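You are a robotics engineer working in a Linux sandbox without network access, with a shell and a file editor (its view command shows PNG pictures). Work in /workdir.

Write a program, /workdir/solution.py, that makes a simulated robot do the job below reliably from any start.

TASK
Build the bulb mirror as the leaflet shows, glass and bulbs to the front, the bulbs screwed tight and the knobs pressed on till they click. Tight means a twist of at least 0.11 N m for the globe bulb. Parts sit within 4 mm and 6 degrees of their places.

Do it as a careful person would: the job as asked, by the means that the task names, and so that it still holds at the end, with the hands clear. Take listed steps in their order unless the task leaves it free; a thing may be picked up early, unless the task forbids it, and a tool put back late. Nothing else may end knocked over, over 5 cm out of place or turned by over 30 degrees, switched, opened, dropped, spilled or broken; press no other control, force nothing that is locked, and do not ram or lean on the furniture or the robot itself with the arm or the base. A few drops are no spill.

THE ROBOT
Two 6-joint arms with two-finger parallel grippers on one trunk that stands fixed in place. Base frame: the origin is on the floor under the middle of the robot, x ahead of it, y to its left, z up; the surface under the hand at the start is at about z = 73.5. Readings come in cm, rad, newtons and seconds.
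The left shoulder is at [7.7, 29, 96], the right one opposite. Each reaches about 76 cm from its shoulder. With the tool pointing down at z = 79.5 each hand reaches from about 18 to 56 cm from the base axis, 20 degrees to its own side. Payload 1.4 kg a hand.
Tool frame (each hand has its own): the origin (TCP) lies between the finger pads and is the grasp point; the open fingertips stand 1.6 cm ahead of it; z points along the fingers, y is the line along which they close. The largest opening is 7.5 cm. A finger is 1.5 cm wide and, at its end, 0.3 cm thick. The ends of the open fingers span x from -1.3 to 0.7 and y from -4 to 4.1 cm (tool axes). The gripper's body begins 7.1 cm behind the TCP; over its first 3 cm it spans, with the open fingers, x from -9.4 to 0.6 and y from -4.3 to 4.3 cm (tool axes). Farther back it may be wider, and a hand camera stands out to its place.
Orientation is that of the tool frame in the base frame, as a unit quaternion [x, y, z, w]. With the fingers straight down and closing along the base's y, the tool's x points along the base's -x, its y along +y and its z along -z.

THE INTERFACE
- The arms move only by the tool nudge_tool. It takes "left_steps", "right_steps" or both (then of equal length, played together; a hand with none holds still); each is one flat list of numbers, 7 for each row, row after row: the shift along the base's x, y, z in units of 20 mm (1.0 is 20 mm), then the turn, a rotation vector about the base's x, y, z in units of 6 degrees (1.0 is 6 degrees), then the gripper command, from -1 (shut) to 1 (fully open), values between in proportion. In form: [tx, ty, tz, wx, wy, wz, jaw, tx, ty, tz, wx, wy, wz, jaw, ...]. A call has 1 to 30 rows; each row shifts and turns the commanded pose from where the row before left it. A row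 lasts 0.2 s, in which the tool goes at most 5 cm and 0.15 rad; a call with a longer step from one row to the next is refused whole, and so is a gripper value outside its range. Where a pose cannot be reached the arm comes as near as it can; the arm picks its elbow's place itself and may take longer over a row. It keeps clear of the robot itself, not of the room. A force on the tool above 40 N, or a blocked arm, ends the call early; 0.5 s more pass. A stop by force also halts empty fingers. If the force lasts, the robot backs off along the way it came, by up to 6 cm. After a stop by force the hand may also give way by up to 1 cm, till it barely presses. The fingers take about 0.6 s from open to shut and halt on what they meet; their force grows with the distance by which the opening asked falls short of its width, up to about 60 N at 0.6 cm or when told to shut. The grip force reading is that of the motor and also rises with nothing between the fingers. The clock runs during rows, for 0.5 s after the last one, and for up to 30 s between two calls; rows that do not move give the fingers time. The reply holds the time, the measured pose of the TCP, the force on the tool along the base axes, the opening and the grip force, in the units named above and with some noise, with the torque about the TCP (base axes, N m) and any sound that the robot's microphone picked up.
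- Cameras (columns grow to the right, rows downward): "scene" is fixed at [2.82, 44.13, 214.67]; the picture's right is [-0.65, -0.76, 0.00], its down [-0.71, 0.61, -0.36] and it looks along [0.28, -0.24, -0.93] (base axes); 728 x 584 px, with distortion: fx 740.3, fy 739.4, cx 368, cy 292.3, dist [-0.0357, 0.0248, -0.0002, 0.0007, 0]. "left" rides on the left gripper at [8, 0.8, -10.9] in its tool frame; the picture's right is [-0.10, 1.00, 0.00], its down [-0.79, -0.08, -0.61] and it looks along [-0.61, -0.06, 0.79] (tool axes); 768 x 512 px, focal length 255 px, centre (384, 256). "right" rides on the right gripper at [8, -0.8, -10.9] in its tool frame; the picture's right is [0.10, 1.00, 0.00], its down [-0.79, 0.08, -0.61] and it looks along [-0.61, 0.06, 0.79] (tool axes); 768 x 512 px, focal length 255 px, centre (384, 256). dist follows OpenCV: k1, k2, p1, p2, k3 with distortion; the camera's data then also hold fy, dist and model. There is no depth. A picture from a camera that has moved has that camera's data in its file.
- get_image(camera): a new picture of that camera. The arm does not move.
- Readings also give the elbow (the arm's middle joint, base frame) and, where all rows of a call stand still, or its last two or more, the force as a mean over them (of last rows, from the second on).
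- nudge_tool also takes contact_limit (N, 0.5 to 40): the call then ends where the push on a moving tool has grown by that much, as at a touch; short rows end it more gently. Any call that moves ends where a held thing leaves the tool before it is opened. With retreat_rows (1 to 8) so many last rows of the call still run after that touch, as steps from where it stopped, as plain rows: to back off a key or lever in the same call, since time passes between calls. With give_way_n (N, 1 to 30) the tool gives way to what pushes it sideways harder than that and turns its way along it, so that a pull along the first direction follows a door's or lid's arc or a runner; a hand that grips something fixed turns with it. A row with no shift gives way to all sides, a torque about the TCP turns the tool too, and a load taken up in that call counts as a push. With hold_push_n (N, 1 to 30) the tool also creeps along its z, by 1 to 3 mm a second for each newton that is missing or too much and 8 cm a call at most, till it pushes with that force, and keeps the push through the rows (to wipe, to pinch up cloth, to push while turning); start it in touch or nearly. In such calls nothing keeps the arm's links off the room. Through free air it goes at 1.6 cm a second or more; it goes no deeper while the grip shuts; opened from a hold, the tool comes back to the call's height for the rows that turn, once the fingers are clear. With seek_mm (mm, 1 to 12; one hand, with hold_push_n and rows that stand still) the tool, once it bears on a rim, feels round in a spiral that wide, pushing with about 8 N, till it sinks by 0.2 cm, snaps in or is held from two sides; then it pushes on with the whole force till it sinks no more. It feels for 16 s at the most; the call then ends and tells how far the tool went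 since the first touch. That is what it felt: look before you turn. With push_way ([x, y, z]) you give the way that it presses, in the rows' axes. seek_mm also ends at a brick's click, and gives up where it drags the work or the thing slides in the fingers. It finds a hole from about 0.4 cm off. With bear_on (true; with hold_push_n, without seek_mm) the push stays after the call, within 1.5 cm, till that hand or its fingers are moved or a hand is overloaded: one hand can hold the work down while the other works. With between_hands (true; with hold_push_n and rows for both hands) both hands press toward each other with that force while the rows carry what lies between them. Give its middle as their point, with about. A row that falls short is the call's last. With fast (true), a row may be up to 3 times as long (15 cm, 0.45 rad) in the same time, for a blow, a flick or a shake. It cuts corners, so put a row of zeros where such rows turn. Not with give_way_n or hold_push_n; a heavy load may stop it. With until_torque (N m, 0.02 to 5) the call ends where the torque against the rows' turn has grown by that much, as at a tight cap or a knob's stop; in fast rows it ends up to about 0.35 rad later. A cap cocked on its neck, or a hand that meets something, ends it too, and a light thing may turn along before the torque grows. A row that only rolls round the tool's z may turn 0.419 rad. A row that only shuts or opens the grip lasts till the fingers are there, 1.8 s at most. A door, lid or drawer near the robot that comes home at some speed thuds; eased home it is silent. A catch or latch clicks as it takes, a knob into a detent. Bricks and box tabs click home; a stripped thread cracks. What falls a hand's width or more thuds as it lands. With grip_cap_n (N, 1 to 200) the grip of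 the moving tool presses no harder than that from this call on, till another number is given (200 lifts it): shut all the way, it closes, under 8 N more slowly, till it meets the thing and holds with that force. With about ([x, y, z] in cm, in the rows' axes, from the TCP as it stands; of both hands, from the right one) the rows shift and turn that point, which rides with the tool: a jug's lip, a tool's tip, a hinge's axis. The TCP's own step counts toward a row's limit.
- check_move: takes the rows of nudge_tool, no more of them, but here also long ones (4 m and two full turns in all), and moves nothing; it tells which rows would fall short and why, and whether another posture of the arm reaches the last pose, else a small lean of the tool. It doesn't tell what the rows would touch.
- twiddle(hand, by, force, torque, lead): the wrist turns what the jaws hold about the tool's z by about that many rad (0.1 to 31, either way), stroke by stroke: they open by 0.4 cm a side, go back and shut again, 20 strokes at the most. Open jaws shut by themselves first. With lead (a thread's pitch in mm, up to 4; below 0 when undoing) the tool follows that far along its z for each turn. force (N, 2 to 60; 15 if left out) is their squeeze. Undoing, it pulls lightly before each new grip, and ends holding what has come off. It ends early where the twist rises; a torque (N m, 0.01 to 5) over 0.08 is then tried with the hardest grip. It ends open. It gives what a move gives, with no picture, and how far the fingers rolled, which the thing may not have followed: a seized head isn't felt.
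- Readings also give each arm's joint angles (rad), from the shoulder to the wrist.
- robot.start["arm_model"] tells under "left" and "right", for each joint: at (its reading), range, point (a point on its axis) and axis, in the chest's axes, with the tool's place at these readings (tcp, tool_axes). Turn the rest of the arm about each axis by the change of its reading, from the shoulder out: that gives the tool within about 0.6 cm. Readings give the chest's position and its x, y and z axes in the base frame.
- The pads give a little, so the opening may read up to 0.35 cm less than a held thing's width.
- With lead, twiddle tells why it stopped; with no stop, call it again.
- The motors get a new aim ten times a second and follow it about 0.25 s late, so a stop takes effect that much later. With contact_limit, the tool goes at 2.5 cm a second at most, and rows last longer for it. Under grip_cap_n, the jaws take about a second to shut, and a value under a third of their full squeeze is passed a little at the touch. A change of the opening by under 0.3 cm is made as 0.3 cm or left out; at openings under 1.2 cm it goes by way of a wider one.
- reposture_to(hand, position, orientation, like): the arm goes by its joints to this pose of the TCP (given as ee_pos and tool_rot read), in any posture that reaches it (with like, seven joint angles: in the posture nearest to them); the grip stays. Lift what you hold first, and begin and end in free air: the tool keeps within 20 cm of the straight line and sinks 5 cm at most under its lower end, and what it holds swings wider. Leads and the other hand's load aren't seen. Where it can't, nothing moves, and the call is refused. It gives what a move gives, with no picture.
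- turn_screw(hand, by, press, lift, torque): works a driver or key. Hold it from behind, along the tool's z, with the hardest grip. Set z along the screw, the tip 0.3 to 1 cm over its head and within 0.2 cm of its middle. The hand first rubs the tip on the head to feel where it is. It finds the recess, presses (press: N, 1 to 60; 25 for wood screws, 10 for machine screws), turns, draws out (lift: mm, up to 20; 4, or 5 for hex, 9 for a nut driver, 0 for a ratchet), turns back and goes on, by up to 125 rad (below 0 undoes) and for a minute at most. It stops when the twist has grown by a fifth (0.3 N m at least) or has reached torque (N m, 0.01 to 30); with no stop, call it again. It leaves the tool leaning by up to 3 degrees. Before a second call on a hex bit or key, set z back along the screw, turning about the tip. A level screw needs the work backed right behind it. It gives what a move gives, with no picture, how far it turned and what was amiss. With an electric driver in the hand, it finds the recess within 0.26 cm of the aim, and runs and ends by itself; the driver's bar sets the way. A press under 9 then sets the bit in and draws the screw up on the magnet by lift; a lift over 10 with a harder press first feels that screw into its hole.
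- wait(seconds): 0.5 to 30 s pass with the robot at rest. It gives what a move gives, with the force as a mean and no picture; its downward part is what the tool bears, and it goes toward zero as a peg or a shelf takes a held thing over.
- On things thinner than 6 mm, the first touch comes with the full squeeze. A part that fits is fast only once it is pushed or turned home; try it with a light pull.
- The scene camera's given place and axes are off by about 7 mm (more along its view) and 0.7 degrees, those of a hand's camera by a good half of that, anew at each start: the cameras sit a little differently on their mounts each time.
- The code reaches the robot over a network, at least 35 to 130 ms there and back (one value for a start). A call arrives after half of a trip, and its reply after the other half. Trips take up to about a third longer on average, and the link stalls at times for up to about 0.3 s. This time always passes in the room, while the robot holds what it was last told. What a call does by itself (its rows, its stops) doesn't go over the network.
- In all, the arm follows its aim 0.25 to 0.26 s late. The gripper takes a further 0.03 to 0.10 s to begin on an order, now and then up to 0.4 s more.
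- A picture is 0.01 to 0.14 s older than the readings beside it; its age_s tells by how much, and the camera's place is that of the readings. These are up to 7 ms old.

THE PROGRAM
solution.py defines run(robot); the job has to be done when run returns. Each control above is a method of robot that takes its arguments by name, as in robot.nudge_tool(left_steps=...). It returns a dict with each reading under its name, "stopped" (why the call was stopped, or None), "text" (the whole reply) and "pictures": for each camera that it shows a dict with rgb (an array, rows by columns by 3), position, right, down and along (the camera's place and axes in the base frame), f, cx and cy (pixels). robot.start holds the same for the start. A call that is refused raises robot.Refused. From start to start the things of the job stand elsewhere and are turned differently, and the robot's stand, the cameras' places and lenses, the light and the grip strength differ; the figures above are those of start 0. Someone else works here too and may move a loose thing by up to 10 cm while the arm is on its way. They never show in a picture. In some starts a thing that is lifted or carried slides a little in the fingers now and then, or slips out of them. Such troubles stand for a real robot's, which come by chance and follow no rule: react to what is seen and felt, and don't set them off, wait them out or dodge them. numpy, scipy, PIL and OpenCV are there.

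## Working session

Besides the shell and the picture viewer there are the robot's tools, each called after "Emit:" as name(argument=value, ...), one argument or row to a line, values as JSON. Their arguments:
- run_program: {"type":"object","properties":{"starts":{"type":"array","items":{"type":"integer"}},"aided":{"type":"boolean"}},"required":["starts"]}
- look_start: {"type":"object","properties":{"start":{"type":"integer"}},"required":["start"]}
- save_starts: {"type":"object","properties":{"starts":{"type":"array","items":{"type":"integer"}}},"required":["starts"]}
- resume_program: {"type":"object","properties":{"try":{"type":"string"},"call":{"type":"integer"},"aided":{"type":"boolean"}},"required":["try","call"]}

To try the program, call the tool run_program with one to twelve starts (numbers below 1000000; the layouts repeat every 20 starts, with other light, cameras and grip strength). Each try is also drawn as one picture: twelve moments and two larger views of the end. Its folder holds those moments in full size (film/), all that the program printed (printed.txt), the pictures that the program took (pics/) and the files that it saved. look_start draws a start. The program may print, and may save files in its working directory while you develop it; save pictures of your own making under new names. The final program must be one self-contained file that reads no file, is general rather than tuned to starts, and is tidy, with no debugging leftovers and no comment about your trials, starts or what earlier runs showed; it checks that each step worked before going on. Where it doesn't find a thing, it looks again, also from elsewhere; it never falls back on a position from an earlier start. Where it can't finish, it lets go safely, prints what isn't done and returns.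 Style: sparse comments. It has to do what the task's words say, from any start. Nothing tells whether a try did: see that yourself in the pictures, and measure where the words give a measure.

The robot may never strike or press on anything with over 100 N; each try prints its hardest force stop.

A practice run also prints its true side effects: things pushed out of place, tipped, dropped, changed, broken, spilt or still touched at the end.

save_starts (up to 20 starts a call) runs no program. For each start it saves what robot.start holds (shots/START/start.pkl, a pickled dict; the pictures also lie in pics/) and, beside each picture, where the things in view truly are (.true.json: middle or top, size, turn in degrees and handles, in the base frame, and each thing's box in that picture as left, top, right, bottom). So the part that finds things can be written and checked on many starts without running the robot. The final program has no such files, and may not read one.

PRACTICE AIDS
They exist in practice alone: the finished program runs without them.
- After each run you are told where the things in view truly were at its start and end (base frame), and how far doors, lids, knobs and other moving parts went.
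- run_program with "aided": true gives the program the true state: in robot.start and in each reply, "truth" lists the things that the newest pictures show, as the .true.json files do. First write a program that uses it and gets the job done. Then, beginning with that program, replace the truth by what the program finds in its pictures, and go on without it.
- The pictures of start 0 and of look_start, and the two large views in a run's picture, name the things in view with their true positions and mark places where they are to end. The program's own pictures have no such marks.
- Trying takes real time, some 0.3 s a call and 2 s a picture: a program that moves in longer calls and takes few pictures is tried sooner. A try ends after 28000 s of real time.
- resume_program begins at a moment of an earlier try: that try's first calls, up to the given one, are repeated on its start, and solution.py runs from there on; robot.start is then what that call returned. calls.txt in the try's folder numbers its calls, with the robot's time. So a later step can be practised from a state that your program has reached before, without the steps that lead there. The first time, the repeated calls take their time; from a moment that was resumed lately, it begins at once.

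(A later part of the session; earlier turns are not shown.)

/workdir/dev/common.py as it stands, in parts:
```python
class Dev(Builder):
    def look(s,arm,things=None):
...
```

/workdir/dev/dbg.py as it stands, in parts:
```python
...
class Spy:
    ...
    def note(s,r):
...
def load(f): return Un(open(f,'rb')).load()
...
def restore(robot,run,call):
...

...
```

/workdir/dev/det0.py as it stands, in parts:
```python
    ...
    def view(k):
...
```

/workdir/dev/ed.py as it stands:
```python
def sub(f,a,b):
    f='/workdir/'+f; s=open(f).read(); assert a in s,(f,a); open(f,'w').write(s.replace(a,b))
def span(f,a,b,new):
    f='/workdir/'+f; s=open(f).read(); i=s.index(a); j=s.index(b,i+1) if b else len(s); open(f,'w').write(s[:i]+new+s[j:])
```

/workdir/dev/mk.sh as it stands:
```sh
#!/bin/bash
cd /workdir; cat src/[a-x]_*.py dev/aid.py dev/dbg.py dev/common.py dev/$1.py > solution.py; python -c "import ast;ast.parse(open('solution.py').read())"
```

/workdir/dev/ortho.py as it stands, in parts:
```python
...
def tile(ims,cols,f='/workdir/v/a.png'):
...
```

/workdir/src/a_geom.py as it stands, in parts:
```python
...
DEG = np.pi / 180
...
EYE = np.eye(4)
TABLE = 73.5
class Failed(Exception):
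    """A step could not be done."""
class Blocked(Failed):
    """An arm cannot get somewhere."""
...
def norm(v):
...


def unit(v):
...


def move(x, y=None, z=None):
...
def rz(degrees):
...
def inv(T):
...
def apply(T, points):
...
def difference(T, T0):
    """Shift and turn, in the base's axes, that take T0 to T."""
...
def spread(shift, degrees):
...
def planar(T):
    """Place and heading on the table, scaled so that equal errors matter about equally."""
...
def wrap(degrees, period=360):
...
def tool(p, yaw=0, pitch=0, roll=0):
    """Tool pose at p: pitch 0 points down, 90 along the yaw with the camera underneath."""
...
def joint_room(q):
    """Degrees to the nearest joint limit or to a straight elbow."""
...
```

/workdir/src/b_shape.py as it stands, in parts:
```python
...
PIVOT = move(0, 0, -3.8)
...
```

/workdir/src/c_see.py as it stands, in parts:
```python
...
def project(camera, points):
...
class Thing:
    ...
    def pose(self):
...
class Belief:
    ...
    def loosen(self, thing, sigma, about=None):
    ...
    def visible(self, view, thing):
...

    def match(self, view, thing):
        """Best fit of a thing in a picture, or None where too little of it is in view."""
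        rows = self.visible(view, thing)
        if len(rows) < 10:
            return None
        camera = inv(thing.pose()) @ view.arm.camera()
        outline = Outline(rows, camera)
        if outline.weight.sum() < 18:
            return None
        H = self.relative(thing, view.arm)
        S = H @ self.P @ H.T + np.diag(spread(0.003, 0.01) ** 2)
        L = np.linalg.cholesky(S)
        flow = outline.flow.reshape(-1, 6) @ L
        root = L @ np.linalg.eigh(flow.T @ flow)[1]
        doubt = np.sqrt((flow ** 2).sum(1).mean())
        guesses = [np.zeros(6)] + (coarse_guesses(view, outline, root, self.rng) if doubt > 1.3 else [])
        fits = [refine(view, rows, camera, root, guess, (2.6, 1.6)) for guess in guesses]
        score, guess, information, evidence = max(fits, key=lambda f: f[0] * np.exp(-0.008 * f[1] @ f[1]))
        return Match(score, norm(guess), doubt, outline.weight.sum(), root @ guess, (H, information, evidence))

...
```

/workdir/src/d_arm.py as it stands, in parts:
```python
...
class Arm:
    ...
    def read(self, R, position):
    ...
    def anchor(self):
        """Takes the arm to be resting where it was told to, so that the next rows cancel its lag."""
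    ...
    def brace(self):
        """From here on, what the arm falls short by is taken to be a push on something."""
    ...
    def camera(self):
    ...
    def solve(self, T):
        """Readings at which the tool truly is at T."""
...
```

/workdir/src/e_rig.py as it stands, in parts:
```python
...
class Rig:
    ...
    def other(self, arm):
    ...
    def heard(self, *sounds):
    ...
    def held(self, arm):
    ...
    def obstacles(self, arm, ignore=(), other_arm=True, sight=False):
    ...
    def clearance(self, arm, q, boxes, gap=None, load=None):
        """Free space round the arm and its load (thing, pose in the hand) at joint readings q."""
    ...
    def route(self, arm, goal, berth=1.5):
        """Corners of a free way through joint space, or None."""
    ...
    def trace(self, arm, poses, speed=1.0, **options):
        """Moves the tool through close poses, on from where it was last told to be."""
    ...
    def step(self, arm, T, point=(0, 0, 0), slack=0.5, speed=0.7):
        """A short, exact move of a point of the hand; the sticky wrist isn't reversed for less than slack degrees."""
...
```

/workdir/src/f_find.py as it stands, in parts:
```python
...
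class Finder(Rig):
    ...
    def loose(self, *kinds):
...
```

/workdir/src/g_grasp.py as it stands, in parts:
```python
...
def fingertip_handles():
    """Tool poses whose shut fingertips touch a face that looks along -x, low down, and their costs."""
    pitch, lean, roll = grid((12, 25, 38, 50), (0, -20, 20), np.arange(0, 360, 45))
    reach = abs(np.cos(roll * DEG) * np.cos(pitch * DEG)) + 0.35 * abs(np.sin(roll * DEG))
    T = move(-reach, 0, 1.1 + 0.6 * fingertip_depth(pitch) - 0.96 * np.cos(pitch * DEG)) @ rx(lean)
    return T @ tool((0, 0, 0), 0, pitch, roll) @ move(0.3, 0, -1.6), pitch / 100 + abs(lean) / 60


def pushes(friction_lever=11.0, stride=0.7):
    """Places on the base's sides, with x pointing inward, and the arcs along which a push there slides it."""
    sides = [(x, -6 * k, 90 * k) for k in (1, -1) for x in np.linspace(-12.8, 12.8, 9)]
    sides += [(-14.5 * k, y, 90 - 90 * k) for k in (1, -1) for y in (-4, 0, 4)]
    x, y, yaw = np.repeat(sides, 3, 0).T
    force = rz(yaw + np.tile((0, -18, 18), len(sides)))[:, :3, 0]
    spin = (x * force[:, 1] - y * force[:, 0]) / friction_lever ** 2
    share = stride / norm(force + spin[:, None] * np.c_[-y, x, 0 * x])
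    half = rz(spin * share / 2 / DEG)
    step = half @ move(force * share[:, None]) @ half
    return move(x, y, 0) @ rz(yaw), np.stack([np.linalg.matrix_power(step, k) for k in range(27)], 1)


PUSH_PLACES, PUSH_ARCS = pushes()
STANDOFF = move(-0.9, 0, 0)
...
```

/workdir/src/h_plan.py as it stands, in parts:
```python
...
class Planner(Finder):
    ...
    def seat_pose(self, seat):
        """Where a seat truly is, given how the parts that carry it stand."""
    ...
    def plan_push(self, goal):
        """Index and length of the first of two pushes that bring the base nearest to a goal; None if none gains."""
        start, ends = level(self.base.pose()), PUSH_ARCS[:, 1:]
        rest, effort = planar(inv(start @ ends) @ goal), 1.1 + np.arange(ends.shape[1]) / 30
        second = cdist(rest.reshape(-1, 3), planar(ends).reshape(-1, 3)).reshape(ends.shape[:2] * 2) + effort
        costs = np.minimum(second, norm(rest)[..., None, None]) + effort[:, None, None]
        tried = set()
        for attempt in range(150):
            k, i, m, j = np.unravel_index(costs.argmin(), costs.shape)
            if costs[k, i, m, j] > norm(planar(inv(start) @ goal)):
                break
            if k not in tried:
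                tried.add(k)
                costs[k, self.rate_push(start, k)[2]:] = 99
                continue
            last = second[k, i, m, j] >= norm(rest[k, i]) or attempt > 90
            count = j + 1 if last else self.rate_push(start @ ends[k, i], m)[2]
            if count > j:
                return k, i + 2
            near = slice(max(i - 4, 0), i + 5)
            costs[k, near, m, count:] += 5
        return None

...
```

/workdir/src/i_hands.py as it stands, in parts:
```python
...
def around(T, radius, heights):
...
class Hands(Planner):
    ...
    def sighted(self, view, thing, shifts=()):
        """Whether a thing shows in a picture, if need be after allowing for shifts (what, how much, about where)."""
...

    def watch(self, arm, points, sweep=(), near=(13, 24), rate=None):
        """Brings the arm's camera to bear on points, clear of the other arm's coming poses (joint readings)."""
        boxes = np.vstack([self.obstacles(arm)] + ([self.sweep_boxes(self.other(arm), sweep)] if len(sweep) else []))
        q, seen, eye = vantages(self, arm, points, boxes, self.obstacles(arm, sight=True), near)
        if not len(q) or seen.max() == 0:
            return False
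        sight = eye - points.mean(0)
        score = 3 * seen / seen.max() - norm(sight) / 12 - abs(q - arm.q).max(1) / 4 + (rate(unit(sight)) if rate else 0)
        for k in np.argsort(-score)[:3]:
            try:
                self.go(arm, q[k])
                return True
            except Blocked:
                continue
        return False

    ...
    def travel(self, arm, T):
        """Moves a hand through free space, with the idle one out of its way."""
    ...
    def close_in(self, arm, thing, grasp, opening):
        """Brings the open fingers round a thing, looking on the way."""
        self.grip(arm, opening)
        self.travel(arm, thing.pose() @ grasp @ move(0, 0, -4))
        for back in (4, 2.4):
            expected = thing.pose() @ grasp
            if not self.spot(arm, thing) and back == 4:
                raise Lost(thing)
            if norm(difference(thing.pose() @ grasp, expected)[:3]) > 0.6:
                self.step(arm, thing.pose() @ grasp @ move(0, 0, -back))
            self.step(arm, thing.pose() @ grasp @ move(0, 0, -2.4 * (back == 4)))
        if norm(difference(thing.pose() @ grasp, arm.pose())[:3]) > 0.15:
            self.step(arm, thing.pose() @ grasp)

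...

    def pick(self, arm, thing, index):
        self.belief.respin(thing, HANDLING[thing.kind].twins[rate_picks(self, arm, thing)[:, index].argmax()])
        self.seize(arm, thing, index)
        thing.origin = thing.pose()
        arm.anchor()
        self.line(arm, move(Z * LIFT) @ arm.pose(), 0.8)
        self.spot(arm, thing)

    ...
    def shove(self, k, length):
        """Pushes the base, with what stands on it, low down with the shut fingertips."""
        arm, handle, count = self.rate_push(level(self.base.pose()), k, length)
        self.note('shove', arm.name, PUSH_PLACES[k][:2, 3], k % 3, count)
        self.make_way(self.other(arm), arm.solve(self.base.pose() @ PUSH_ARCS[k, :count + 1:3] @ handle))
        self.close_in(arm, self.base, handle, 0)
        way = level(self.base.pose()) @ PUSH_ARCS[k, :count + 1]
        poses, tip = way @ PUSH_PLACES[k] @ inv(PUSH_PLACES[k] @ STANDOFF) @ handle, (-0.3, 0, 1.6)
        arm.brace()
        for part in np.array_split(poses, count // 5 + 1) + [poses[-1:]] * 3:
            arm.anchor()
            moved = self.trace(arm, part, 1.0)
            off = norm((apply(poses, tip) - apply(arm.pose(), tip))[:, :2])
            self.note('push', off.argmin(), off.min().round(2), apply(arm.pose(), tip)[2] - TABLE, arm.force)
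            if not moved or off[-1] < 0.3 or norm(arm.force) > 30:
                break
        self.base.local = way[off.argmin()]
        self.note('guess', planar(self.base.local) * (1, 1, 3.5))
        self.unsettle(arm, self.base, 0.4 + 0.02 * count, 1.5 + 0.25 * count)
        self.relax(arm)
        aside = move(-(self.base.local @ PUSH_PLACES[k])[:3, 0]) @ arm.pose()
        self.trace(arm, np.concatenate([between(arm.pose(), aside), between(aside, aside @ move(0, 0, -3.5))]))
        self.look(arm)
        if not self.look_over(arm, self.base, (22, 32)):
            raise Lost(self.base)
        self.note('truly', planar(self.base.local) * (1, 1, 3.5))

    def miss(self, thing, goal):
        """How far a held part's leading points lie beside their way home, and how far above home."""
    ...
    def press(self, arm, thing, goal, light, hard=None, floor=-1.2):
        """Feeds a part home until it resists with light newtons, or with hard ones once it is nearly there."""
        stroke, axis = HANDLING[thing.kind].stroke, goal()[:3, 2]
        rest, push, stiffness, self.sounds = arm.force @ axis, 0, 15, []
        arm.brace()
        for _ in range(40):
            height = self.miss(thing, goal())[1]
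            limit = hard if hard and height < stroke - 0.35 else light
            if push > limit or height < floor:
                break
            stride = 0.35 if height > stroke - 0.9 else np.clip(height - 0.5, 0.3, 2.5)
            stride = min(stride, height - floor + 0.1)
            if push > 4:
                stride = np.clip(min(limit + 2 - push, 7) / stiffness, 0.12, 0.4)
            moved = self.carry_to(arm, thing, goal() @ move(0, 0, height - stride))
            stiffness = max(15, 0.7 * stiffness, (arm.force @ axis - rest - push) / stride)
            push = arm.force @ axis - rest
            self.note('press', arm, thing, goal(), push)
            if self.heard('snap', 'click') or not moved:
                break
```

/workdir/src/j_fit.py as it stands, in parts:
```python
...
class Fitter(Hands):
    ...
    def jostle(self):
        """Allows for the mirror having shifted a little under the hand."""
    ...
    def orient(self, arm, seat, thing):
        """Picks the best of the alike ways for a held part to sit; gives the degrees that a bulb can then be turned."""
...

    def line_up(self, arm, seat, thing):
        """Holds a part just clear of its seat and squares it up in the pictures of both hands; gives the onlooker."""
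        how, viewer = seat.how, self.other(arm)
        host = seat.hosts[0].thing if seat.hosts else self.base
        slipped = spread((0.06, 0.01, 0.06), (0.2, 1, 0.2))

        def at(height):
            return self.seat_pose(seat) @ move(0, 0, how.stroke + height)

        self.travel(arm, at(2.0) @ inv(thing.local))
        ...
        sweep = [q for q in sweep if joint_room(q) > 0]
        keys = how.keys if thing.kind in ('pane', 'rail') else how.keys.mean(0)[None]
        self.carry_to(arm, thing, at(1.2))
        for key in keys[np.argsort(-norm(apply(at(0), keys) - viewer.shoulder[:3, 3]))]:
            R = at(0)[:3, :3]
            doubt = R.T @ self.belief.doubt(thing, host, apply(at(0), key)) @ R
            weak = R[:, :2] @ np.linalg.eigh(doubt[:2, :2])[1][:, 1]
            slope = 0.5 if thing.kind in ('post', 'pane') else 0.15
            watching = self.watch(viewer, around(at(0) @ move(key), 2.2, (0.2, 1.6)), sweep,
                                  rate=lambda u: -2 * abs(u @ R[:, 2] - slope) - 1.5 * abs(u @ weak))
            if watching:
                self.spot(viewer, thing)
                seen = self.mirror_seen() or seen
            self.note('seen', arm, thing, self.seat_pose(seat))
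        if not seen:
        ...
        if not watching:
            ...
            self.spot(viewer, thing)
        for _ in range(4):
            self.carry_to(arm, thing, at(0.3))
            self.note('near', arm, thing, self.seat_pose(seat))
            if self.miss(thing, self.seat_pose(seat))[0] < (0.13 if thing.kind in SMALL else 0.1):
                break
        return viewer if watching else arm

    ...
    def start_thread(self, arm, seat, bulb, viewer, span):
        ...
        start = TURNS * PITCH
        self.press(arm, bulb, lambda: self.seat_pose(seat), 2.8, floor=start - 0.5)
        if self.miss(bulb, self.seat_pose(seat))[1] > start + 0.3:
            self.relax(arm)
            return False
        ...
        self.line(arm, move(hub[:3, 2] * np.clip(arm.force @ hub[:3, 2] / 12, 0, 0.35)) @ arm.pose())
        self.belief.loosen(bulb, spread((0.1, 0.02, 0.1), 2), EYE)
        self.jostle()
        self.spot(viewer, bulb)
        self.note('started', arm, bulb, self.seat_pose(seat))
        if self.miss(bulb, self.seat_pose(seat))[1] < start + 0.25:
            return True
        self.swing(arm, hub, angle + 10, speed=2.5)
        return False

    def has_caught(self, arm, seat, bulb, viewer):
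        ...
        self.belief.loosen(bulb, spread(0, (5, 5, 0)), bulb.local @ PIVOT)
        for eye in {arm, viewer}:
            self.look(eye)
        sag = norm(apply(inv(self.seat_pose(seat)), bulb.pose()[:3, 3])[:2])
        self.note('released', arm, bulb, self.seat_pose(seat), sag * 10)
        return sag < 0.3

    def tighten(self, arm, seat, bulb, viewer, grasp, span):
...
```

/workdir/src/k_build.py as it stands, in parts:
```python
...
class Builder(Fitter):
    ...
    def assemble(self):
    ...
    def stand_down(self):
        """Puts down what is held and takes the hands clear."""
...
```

```bash
cd /workdir; cat > dev/t.py <<'E'
exec(open('/workdir/dev/ed.py').read())
# pushing
sub('src/g_grasp.py',"np.tile((0, -18, 18), len(sides))","np.tile((0, -10, 10), len(sides))")
sub('src/g_grasp.py',"""    reach = abs(np.cos(roll""","""    pitch, lean, roll = (v[(pitch > 30) | (abs(wrap(roll)) > 50)] for v in (pitch, lean, roll))
    reach = abs(np.cos(roll""")
sub('src/h_plan.py',"""        rest, effort = planar(inv(start @ ends) @ goal), 1.1 + np.arange(ends.shape[1]) / 30
""","""        rest, strides = planar(inv(start @ ends) @ goal), np.arange(ends.shape[1]) + 1
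        effort = 1.1 + strides / 30 + 9 * (strides < 3)
""")
span('src/i_hands.py',"        poses, tip = way @ PUSH_PLACES[k]","        self.base.local = way[off.argmin()]","""        poses, tip = way @ PUSH_PLACES[k] @ move(0.4, 0, 0) @ inv(PUSH_PLACES[k] @ STANDOFF) @ handle, (-0.3, 0, 1.6)
        arm.brace()
        rest = arm.force[2]
        for part in np.array_split(poses, count // 5 + 1) + [poses[-1:]] * 3:
            arm.anchor()
            if abs(arm.force[2] - rest) > 4:
                rise = apply(arm.pose(), tip)[2] - apply(part[0], tip)[2] + np.clip((arm.force[2] - rest) / 25, -0.2, 0.3)
                part = move(Z * rise) @ part
            moved = self.trace(arm, part, 1.0)
            off = norm((apply(poses, tip) - apply(arm.pose(), tip))[:, :2])
            self.note('push', off.argmin(), off.min().round(2), apply(arm.pose(), tip)[2] - TABLE, arm.force)
            if not moved or off.argmin() == count or norm(arm.force) > 30:
                break
""")
# matching a part of a shape
sub('src/c_see.py','''    def match(self, view, thing):
        """Best fit of a thing in a picture, or None where too little of it is in view."""
        rows = self.visible(view, thing)
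''','''    def match(self, view, thing, below=np.inf):
        """Best fit of a thing, or of its lower part, in a picture; None where too little of it is in view."""
        rows = self.visible(view, thing)
        rows = rows[rows[:, 2] < below]
''')
sub('src/i_hands.py',"sweep=(), near=(13, 24)","sweep=(), near=(13, 28)")
sub('src/i_hands.py',"""            if norm(difference(thing.pose() @ grasp, expected)[:3]) > 0.6:
                self.step(arm, thing.pose() @ grasp @ move(0, 0, -back))
""","""            change = norm(difference(thing.pose() @ grasp, expected) * (1, 1, 1, 6, 6, 6))
            if change > 0.6:
                (self.travel if change > 1.5 and back == 4 else self.step)(arm, thing.pose() @ grasp @ move(0, 0, -back))
""")
sub('src/i_hands.py',"""    def pick(self, arm, thing, index):
""","""    def pick(self, arm, thing, index):
        for bulb in self.loose('bulb') * (thing.kind == 'bulb'):
            self.belief.loosen(bulb, spread((0.05, 0.05, 0.1), (8, 8, 0)), bulb.local @ PIVOT)
""")
sub('src/i_hands.py',"""        rest, push, stiffness, self.sounds = arm.force @ axis, 0, 15, []
""","""        rest, push, stiffness, self.sounds = arm.force @ axis, 0, 15, []
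        touched = floor
""")
sub('src/i_hands.py',"""            self.note('press', arm, thing, goal(), push)
            if self.heard('snap', 'click') or not moved:
                break
""","""            self.note('press', arm, thing, goal(), push)
            if push > 2.2 or not moved:
                touched = max(touched, self.miss(thing, goal())[1])
            if self.heard('snap', 'click') or not moved:
                break
        return touched
""")
sub('src/i_hands.py','''or with hard ones once it is nearly there."""''','''or with hard ones once it is nearly there;
        gives the height at which it first met something."""''')
sub('src/j_fit.py','''    def line_up(self, arm, seat, thing):
''','''    def cap_seen(self, bulb):
        """Whether the newest picture shows the neck and cap of a bulb where they are believed to be."""
        found = self.belief.match(self.view, bulb, -1.7)
        self.note('cap', found and round(found.score, 2), found and round(found.surprise, 1), bulb.local[:3, 2] / DEG)
        return bool(found and found.score > 0.42 and found.surprise < 3)

    def show(self, arm, bulb):
        """Rolls a bulb before the other hand's camera, to see how it leans in the fingers."""
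        viewer, rng, count = self.other(arm), self.belief.rng, 700
        poses = tool(rng.uniform((26, -10, 92), (42, 14, 108), (count, 3)), -arm.side * rng.uniform(10, 70, count),
                     rng.uniform(20, 80, count), rng.uniform(-180, 180, count))
        q = arm.solve(poses[:, None] @ rz([-55, 0, 55]))
        q = q[joint_room(q).min(1) > 10]
        free = self.clearance(arm, q, self.obstacles(arm, other_arm=False), load=(bulb, bulb.local))
        q = q[free.reshape(-1, 3).min(1) > 3.5]
        for rolls in q[np.argsort(abs(q[:, 0] - arm.q).max(1) + rng.normal(0, 0.15, len(q)))[:4]]:
            self.travel(arm, arm.pose(rolls[0]))
            T = bulb.pose()
            if not self.watch(viewer, around(T, 2, (-5, -2.5)), rolls, (11, 17), lambda u: -4 * abs(u @ T[:3, 2] + 0.15)):
                continue
            self.belief.loosen(bulb, spread(0.06, (8, 8, 8)), EYE)
            shown = []
            for roll in rolls:
                if shown:
                    self.go(arm, roll)
                shown.append(self.spot(viewer, bulb) and self.cap_seen(bulb))
            if shown[-1] and sum(shown) > 1:
                return
        raise Failed('the cap of a bulb cannot be seen')

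    def line_up(self, arm, seat, thing):
''')
sub('src/j_fit.py',"""            watching = self.watch(viewer, around(at(0) @ move(key), 2.2, (0.2, 1.6)), sweep,
                                  rate=lambda u: -2 * abs(u @ R[:, 2] - slope) - 1.5 * abs(u @ weak))
""","""            points = around(at(0) @ move(key), 1.5 if thing.kind == 'bulb' else 2.2, (0.2, 1.6))
            watching = self.watch(viewer, points, sweep, rate=lambda u: -2.5 * abs(u @ R[:, 2] - slope) - 1.5 * abs(u @ weak))
""")
sub('src/j_fit.py',"""        self.press(arm, bulb, lambda: self.seat_pose(seat), 2.8, floor=start - 0.5)
        if self.miss(bulb, self.seat_pose(seat))[1] > start + 0.3:
""","""        if self.press(arm, bulb, lambda: self.seat_pose(seat), 2.8, floor=start - 0.5) > start + 0.22:
""")
sub('src/j_fit.py',"""        self.belief.loosen(bulb, spread((0.1, 0.02, 0.1), 2), EYE)
        self.jostle()
        self.spot(viewer, bulb)
        self.note('started', arm, bulb, self.seat_pose(seat))
        if self.miss(bulb, self.seat_pose(seat))[1] < start + 0.25:
            return True
""","""        self.belief.loosen(bulb, spread((0.1, 0.02, 0.1), 4), EYE)
        self.jostle()
        self.spot(viewer, bulb)
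        self.note('started', arm, bulb, self.seat_pose(seat))
        aside, height = self.miss(bulb, self.seat_pose(seat))
        if aside < 0.6 and height < start + 0.25:
            return True
""")
sub('src/j_fit.py',"""        for eye in {arm, viewer}:
            self.look(eye)
""","""        seen = [self.sighted(self.look(eye), bulb) for eye in dict.fromkeys((arm, viewer))]
""")
sub('src/j_fit.py',"        return sag < 0.3\n","        return any(seen) and sag < 0.3\n")
sub('src/j_fit.py',"""        for _ in range(4):
            span = self.orient(arm, seat, thing)
""","""        for _ in range(4):
            if thing.kind == 'bulb':
                self.show(arm, thing)
            span = self.orient(arm, seat, thing)
""")
E
python dev/t.py; cat > dev/xg.py <<'E'
LIMIT=2400
@guarded
def run(robot):
    s=restore(robot,'024_start5',513); s.bumps=0; s.assemble(); s.stand_down(); print('DONE',[x.kind for x in s.seats if not x.done],s.reply['time_s'],round(time.time()-s.robot.t0))
E
cat > dev/t2.py <<'E'
exec(open('/workdir/dev/lib.py').read()); exec(open('/workdir/dev/dbg.py').read()); exec(open('/workdir/dev/common.py').read())
s,n=load('/workdir/runs/024_start5/c0523.pkl'); arm=s.right; bulb=s.held(arm); viewer=s.left
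print(s.bulb_tray.pose()[:3,3],[ (t.local[:3,3],t.local[:3,2]) for t in s.loose('bulb')], s.base.pose()[:3,3])
def go(a,q,speed=0):
    q=a.solve(q) if q.ndim==2 else q
    w=s.route(a,q); print(' go',a.name,a.pose(q)[:3,3],w and len(w)); 
    if w is None: raise Blocked('x')
    a.q=a.goal=q; a.cached=None
s.go=go
def spot(v,b):
    c=v.camera(); tip=apply(b.pose(),(0,0,-3.5)); print('  eye',norm(c[:3,3]-tip),unit(c[:3,3]-tip)@b.pose()[:3,2],project(c,tip[None])[0]); return True
s.spot=spot; s.cap_seen=lambda b:True
for k in range(5):
    t=time.time(); s.show(arm,bulb); print(time.time()-t)
E
python dev/t2.py
```

```text
[ 40.55 -28.32  73.38] [(array([ 0.03, -5.42,  5.11]), array([-0.  ,  0.01,  1.  ])), (array([-7.36, -5.44,  5.14]), array([0.02, 0.01, 1.  ])), (array([7.38, 2.05, 5.14]), array([-0.01,  0.02,  1.  ])), (array([0.01, 2.04, 5.13]), array([0.02, 0.03, 1.  ])), (array([-7.35,  2.05,  5.11]), array([0.01, 0.03, 1.  ]))] [48.52 -1.89 73.48]
 go left [ 27.  42. 104.] 3
 go right [ 41.89   0.46 102.31] 3
 go left [ 48.47   6.75 104.89] 2
  eye 11.964479260685701 -0.15485514480595786 [[353.19 107.91]]
 go right [ 41.89   0.46 102.31] 2
  eye 13.081685078367745 0.16264988493126215 [[355.03 102.85]]
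 go right [ 41.89   0.46 102.31] 2
  eye 13.608499720713393 0.3073961897012609 [[358.43  75.94]]
2.013331413269043
 go left [ 27.  42. 104.] 2
 go right [ 41.9    7.16 105.38] 2
 go left [ 49.66  10.56 104.42] 2
  eye 11.227729499833764 -0.1620380725538864 [[328.98 149.32]]
 go right [ 41.9    7.16 105.38] 2
  eye 12.348239702341987 0.155340781665817 [[327.61 153.68]]
 go right [ 41.9    7.16 105.38] 2
  eye 13.153613498005356 0.3708837588479007 [[326.57 134.22]]
1.8469445705413818
 go right [ 30.97  -1.31 101.06] 2
 go left [ 36.86  -0.05 105.49] 2
  eye 13.894248325200984 -0.18258764233607436 [[387.59 142.47]]
 go right [ 30.97  -1.31 101.06] 2
  eye 14.912205460136295 0.10658950844201869 [[384.68 152.5 ]]
 go right [ 30.97  -1.31 101.06] 2
  eye 15.897684801734073 0.3734743361214064 [[383.8  141.51]]
1.7380187511444092
 go right [ 32.64  -9.75 100.18] 2
 go left [ 38.66 -12.77 106.74] 2
  eye 11.541770912488365 -0.1985342472441676 [[620.26 188.06]]
 go right [ 32.64  -9.75 100.18] 2
  eye 12.566580699330167 0.0942752445397148 [[603.4 196.7]]
 go right [ 32.64  -9.75 100.18] 2
  eye 13.548383682995427 0.35843702902121233 [[617.58 183.81]]
1.7852976322174072
 go left [ 27.  42. 104.] 2
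 go right [34.88 -1.26 94.75] 2
 go left [42.96  8.89 91.48] 2
  eye 15.150519185451948 -0.15127382561410638 [[212.86 103.05]]
 go right [34.88 -1.26 94.75] 2
  eye 16.28535786298847 0.16983538091543382 [[212.36 103.94]]
 go right [34.88 -1.26 94.75] 2
  eye 16.98906088605545 0.36242562697153463 [[206.06  81.78]]
1.7889492511749268
```

```bash
cd /workdir; cat > dev/t.py <<'E'
exec(open('/workdir/dev/ed.py').read())
sub('src/j_fit.py',"q = arm.solve(poses[:, None] @ rz([-55, 0, 55]))","q = arm.solve(poses[:, None] @ bulb.local @ rz([-55, 0, 55]) @ inv(bulb.local))")
E
python dev/t.py; python dev/t2.py | grep -v "^ go" | head -12; sh dev/mk.sh xg
```

```text
[ 40.55 -28.32  73.38] [(array([ 0.03, -5.42,  5.11]), array([-0.  ,  0.01,  1.  ])), (array([-7.36, -5.44,  5.14]), array([0.02, 0.01, 1.  ])), (array([7.38, 2.05, 5.14]), array([-0.01,  0.02,  1.  ])), (array([0.01, 2.04, 5.13]), array([0.02, 0.03, 1.  ])), (array([-7.35,  2.05,  5.11]), array([0.01, 0.03, 1.  ]))] [48.52 -1.89 73.48]
  eye 11.31545502016305 -0.2409827968509319 [[194.   146.65]]
  eye 11.315560796662046 -0.24097655628787498 [[194.02 146.64]]
  eye 11.315626567171279 -0.2409677583044252 [[194.01 146.65]]
1.9021549224853516
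  eye 12.144560533579655 -0.1880556012467201 [[180.   256.87]]
  eye 12.144394503930686 -0.18804107154183475 [[180.02 256.88]]
  eye 12.144180957485029 -0.18803974725964429 [[180.02 256.89]]
1.678957223892212
  eye 12.070379767104047 -0.1760898044754442 [[155.43  78.25]]
  eye 12.070319781910804 -0.17608791637716828 [[155.45  78.25]]
  eye 12.070418659734763 -0.17607602162507008 [[155.45  78.25]]
```

Emit:
resume_program(
  try="024_start5",
  call=513,
)

```text
start 5: the program ran to its end; ended at 2383 s after 740 calls; force stops 1, the hardest at 57 N; side effects: none; picture: runs/025_start5/film.png
truly, at the start (base frame, cm): mirror base middle [37.8, -1.6, 75.5], turned -94.0 degrees; mirror post middle [39.0, 27.7, 76.0], turned -90.0 degrees; mirror post middle [39.0, 20.0, 76.0], turned -90.0 degrees; mirror top rail middle [38.4, 35.6, 76.0], turned 0.0 degrees; gold finial middle [22.4, 33.5, 75.5], turned -46.0 degrees; gold finial middle [24.6, 17.8, 75.5], turned 25.0 degrees; mirror pane middle [47.6, -34.0, 82.1], turned -91.0 degrees; globe bulb middle [30.7, -26.2, 77.3], turned -91.0 degrees; globe bulb middle [30.6, -33.6, 77.3], turned -91.0 degrees; globe bulb middle [30.4, -41.0, 77.3], turned -91.0 degrees; globe bulb middle [38.2, -26.4, 77.3], turned -91.0 degrees; globe bulb middle [38.1, -33.8, 77.3], turned -91.0 degrees; globe bulb middle [37.9, -41.2, 77.3], turned -91.0 degrees; control knob middle [24.1, -29.5, 74.8], turned -91.0 degrees; control knob middle [24.1, -36.6, 74.8], turned -131.0 degrees; frame parts tray middle [36.2, 28.0, 74.3], turned -90.0 degrees
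truly, at the end (base frame, cm): mirror base middle [48.9, 0.1, 75.5], turned -70.0 degrees; mirror post middle [54.0, -9.2, 85.8], turned -70.0 degrees; mirror post middle [35.7, 10.7, 77.2], turned 1.0 degrees; mirror top rail middle [30.6, -2.2, 75.3], turned 82.0 degrees; gold finial middle [21.5, 33.8, 75.5], turned -44.0 degrees; gold finial middle [24.6, 18.0, 75.5], turned 26.0 degrees; mirror pane middle [52.7, 2.1, 84.4], turned -80.0 degrees; globe bulb middle [24.8, 36.0, 75.5], turned 122.0 degrees; globe bulb middle [50.2, -10.5, 81.1], turned 110.0 degrees; globe bulb middle [33.2, 5.1, 78.5], turned 153.0 degrees; globe bulb middle [38.6, 15.2, 76.3], turned -160.0 degrees; globe bulb middle [50.2, -10.5, 88.7], turned 110.0 degrees; globe bulb middle [38.2, 38.6, 75.5], turned -62.0 degrees; control knob middle [26.7, -24.8, 74.8], turned -90.0 degrees; control knob middle [26.8, -31.9, 74.8], turned -130.0 degrees; frame parts tray middle [35.9, 28.5, 74.3], turned -89.0 degrees
done 1239 t 2353.4
checkpoint done 1239 t 2353.4
checkpoint done 1239 t 2353.4
checkpoint done 1239 t 2353.4
checkpoint done 1239 t 2353.4
checkpoint done 1239 t 2353.4
checkpoint done 1239 t 2353.4
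checkpoint done 1239 t 2353.4
TROUBLE 1239 Failed('a bulb is missing') fill < <lambda>
TROUBLE 1239 Failed('a bulb is missing') fill < <lambda>
TROUBLE 1239 Failed('a bulb is missing') fill < <lambda>
TROUBLE 1239 Failed('a bulb is missing') fill < <lambda>
TROUBLE 1239 Failed('a bulb is missing') fill < <lambda>
TROUBLE 1239 Failed('a bulb is missing') fill < <lambda>
TROUBLE 1239 Failed('a bulb is missing') fill < <lambda>
checkpoint done 1239 t 2353.4
checkpoint done 1239 t 2353.4
TROUBLE 1239 Failed('a bulb is missing') fill < <lambda>
TROUBLE 1239 Failed('a bulb is missing') fill < <lambda>
TROUBLE 1239 Failed('a bulb is missing') fill < <lambda>
TROUBLE 1239 Failed('a bulb is missing') fill < <lambda>
TROUBLE 1239 Failed('a bulb is missing') fill < <lambda>
TROUBLE 1239 Failed('a bulb is missing') fill < <lambda>
TROUBLE 1239 Failed('a bulb is missing') fill < <lambda>
checkpoint done 1239 t 2353.4
TROUBLE 1239 Failed('a bulb is missing') fill < <lambda>
TROUBLE 1239 Failed('a bulb is missing') fill < <lambda>
TROUBLE 1239 Failed('a bulb is missing') fill < <lambda>
TROUBLE 1239 Failed('a bulb is missing') fill < <lambda>
TROUBLE 1239 Failed('a bulb is missing') fill < <lambda>
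TROUBLE 1239 Failed('a bulb is missing') fill < <lambda>
TROUBLE 1239 Failed('a bulb is missing') fill < <lambda>
checkpoint done 1239 t 2353.4
  look 1241 l fr0.33/1/2 ra0.24/4/2 ba0.68/1/1 po0.08/1/1 bu0.07/1/1 bu0.53/1/0 po0.67/0/0 kn0.12/0/1 bu0.49/0/0 pa0.28/1/1 kn0.08/1/1 bu0.40/1/0
  look 1243 r ra0.16/1/1 bu0.39/1/1 bu0.48/1/1 ba0.66/1/1 po0.59/1/0 fi0.00/0/1 bu0.46/1/0 po0.05/0/1 kn0.02/1/1 bu0.14/1/1 kn0.00/0/1 fr0.34/0/0 pa0.09/0/1
  look 1245 l ra0.33/2/1 ba0.82/1/2 po0.16/0/1 bu0.59/1/0 bu0.05/1/1 kn0.07/0/1 bu0.53/0/0 po0.71/1/0 kn0.09/0/1 pa0.20/3/1
  look 1247 r bu0.70/1/1 bu0.46/2/1 ra0.10/0/1 bu0.53/1/0 ba0.73/1/0 po0.44/1/0 kn0.07/1/1 po0.03/1/1 bu0.07/1/1 kn0.06/0/1 fr0.56/0/0 pa0.11/0/1
  look 1249 l fr0.43/0/2 ra0.33/1/1 ba0.61/2/1 po0.27/2/1 bu0.63/1/0 bu0.14/2/1 po0.57/0/0 bu0.65/0/0 kn0.08/0/1 kn0.08/1/1 pa0.44/1/2
  look 1251 r bu0.49/2/2 ra0.21/0/1 ba0.73/2/1 bu0.49/1/0 po0.46/1/0 fi0.00/0/1 po0.04/1/1 kn0.06/0/1 bu0.11/2/1 fr0.55/0/0 kn0.07/0/1 pa0.09/0/1
TROUBLE 1251 Lost('the post is not where it was') inspect
DONE ['bulb', 'bulb', 'bulb'] 2383.2 2195
```

```bash
cd /workdir; wc -l runs/02[2-5]*/calls.txt; head -3 runs/024_start5/calls.txt | cut -c1-150; sed -n '207,211p;511,515p' runs/024_start5/calls.txt | cut -c1-150; echo; sed -n '207,211p;511,515p' runs/025_start5/calls.txt | cut -c1-150; head -40 runs/025_start5/printed.txt | cut -c1-170
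```

```text
  354 runs/022_start5/calls.txt
  238 runs/023_start5/calls.txt
 1002 runs/024_start5/calls.txt
 1253 runs/025_start5/calls.txt
 2847 total
1 2.4 s nudge_tool
2 4.8 s nudge_tool
3 6.5 s nudge_tool
207 322.4 s nudge_tool
208 322.4 s get_image
209 324.2 s nudge_tool
210 326.7 s nudge_tool
211 329.7 s nudge_tool
511 820.6 s nudge_tool
512 822.5 s nudge_tool
513 822.6 s get_image
514 824.1 s nudge_tool
515 828.5 s nudge_tool

207 322.4 s nudge_tool
208 322.4 s get_image
209 324.2 s nudge_tool
210 326.7 s nudge_tool
211 329.7 s nudge_tool
511 730.5 s nudge_tool
512 731.7 s nudge_tool
513 731.8 s get_image
514 733.2 s nudge_tool
515 761.4 s nudge_tool
checkpoint done 513 t 731.8
checkpoint done 513 t 731.8
checkpoint done 513 t 731.8
checkpoint done 513 t 731.8
checkpoint done 513 t 731.8
checkpoint done 513 t 731.8
checkpoint done 513 t 731.8
checkpoint done 513 t 731.8
SEAT 8 bulb right
   !514  the left forearm leant on something, up to 21 N
TROUBLE 514 Blocked('the left arm found no way') go < park < make_way < travel < close_in < seize < pick < fetch < fill < <lambda>
   !515  left hand out of reach, approached as far as the arm can: row 1 (row 1: the arm would meet the other arm; short by 0.4 cm and 0.017 rad) | the left forearm leant
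   !516  the right forearm leant on something, up to 21 N
SEAT 8 bulb right
TROUBLE 517 Blocked('the left arm found no way') go < park < make_way < travel < close_in < seize < pick < fetch < fill < <lambda>
   !518  the left forearm leant on something, up to 11 N
   !519  the left forearm leant on something, up to 11 N
SEAT 8 bulb right
TROUBLE 520 Blocked('the left arm found no way') go < park < make_way < travel < close_in < seize < pick < fetch < fill < <lambda>
SEAT 8 bulb right
  look 528 r bu0.43/1/2 bu0.58/3/17 bu0.37/2/17 bu0.57/3/22 bu0.39/2/22
  look 531 r bu0.40/2/2 bu0.79/3/2 bu0.60/1/1 bu0.61/2/19 bu0.39/1/30
grasp bulb 533 [ 0.05 -0.04  0.03] [-0.18  0.27  0.46]
  look 536 r bu0.36/2/2 bu0.82/1/2 bu0.72/2/1 bu0.53/1/2 bu0.43/2/26
checkpoint fetched 536 t 867.6
  look 539 l ra0.24/2/2 ba0.28/6/3 po0.20/3/2 bu0.45/2/2 bu0.68/2/10 bu0.65/2/1 bu0.65/1/14 bu0.61/2/11
cap 0.46 0.4 [ 20.65   2.13 -53.4 ]
  look 541 l bu0.38/1/0 ra0.17/1/1 ba0.11/2/1 po0.10/0/1 bu0.71/1/1 bu0.44/1/7 bu0.62/1/1 bu0.65/2/1
  look 543 l bu0.39/1/0 ra0.15/1/1 ba0.09/1/1 po0.12/0/1 bu0.72/1/0 bu0.73/1/7 bu0.70/1/1 bu0.67/0/1
cap 0.51 0.2 [ 20.57   2.1  -53.44]
  look 546 r ba0.30/1/1 ra0.12/2/2 kn0.29/1/2 po0.15/0/1 bu0.81/1/3 fr0.06/0/2 pa0.06/0/2
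  look 550 l fr0.21/1/2 ra0.28/2/4 po0.58/2/3 ba0.88/2/1 bu0.42/1/3
seen 550 d [0.06 0.05 2.68] [ 0.3 -0.6  0.6] sd [1.3 1.  0.9] F [-0.35 -1.   -1.12] gap 3.87
  look 552 r bu0.74/0/3 ba0.48/2/2 po0.65/2/1 kn0.03/0/1 ra0.06/0/1 fr0.02/0/1 pa0.74/1/1
  look 553 l po0.58/1/0 ba0.81/1/0 ra0.26/3/4 fr0.23/1/1 bu0.51/1/2
near 554 d [-0.03  0.05  1.6 ] [-0.5  0.7  0.6] sd [0.5 0.6 0.3] F [0.78 1.2  1.01] gap 3.87
checkpoint lined up 554 t 917.5
press 555 d [-0.03  0.02  1.24] [-0.3  0.5  0.5] sd [0.5 0.6 0.3] F [1.44 0.9  0.87] gap 3.87 -0.1
press 556 d [0.11 0.11 0.91] [-0.8  0.2  1.2] sd [0.6 0.6 0.4] F [1.12 0.1  0.89] gap 3.87 -0.1
press 557 d [-0.02 -0.05  0.61] [-0.1 -0.1  0.4] sd [0.6 0.7 0.4] F [1.21 2.5  3.49] gap 3.87 2.5
```

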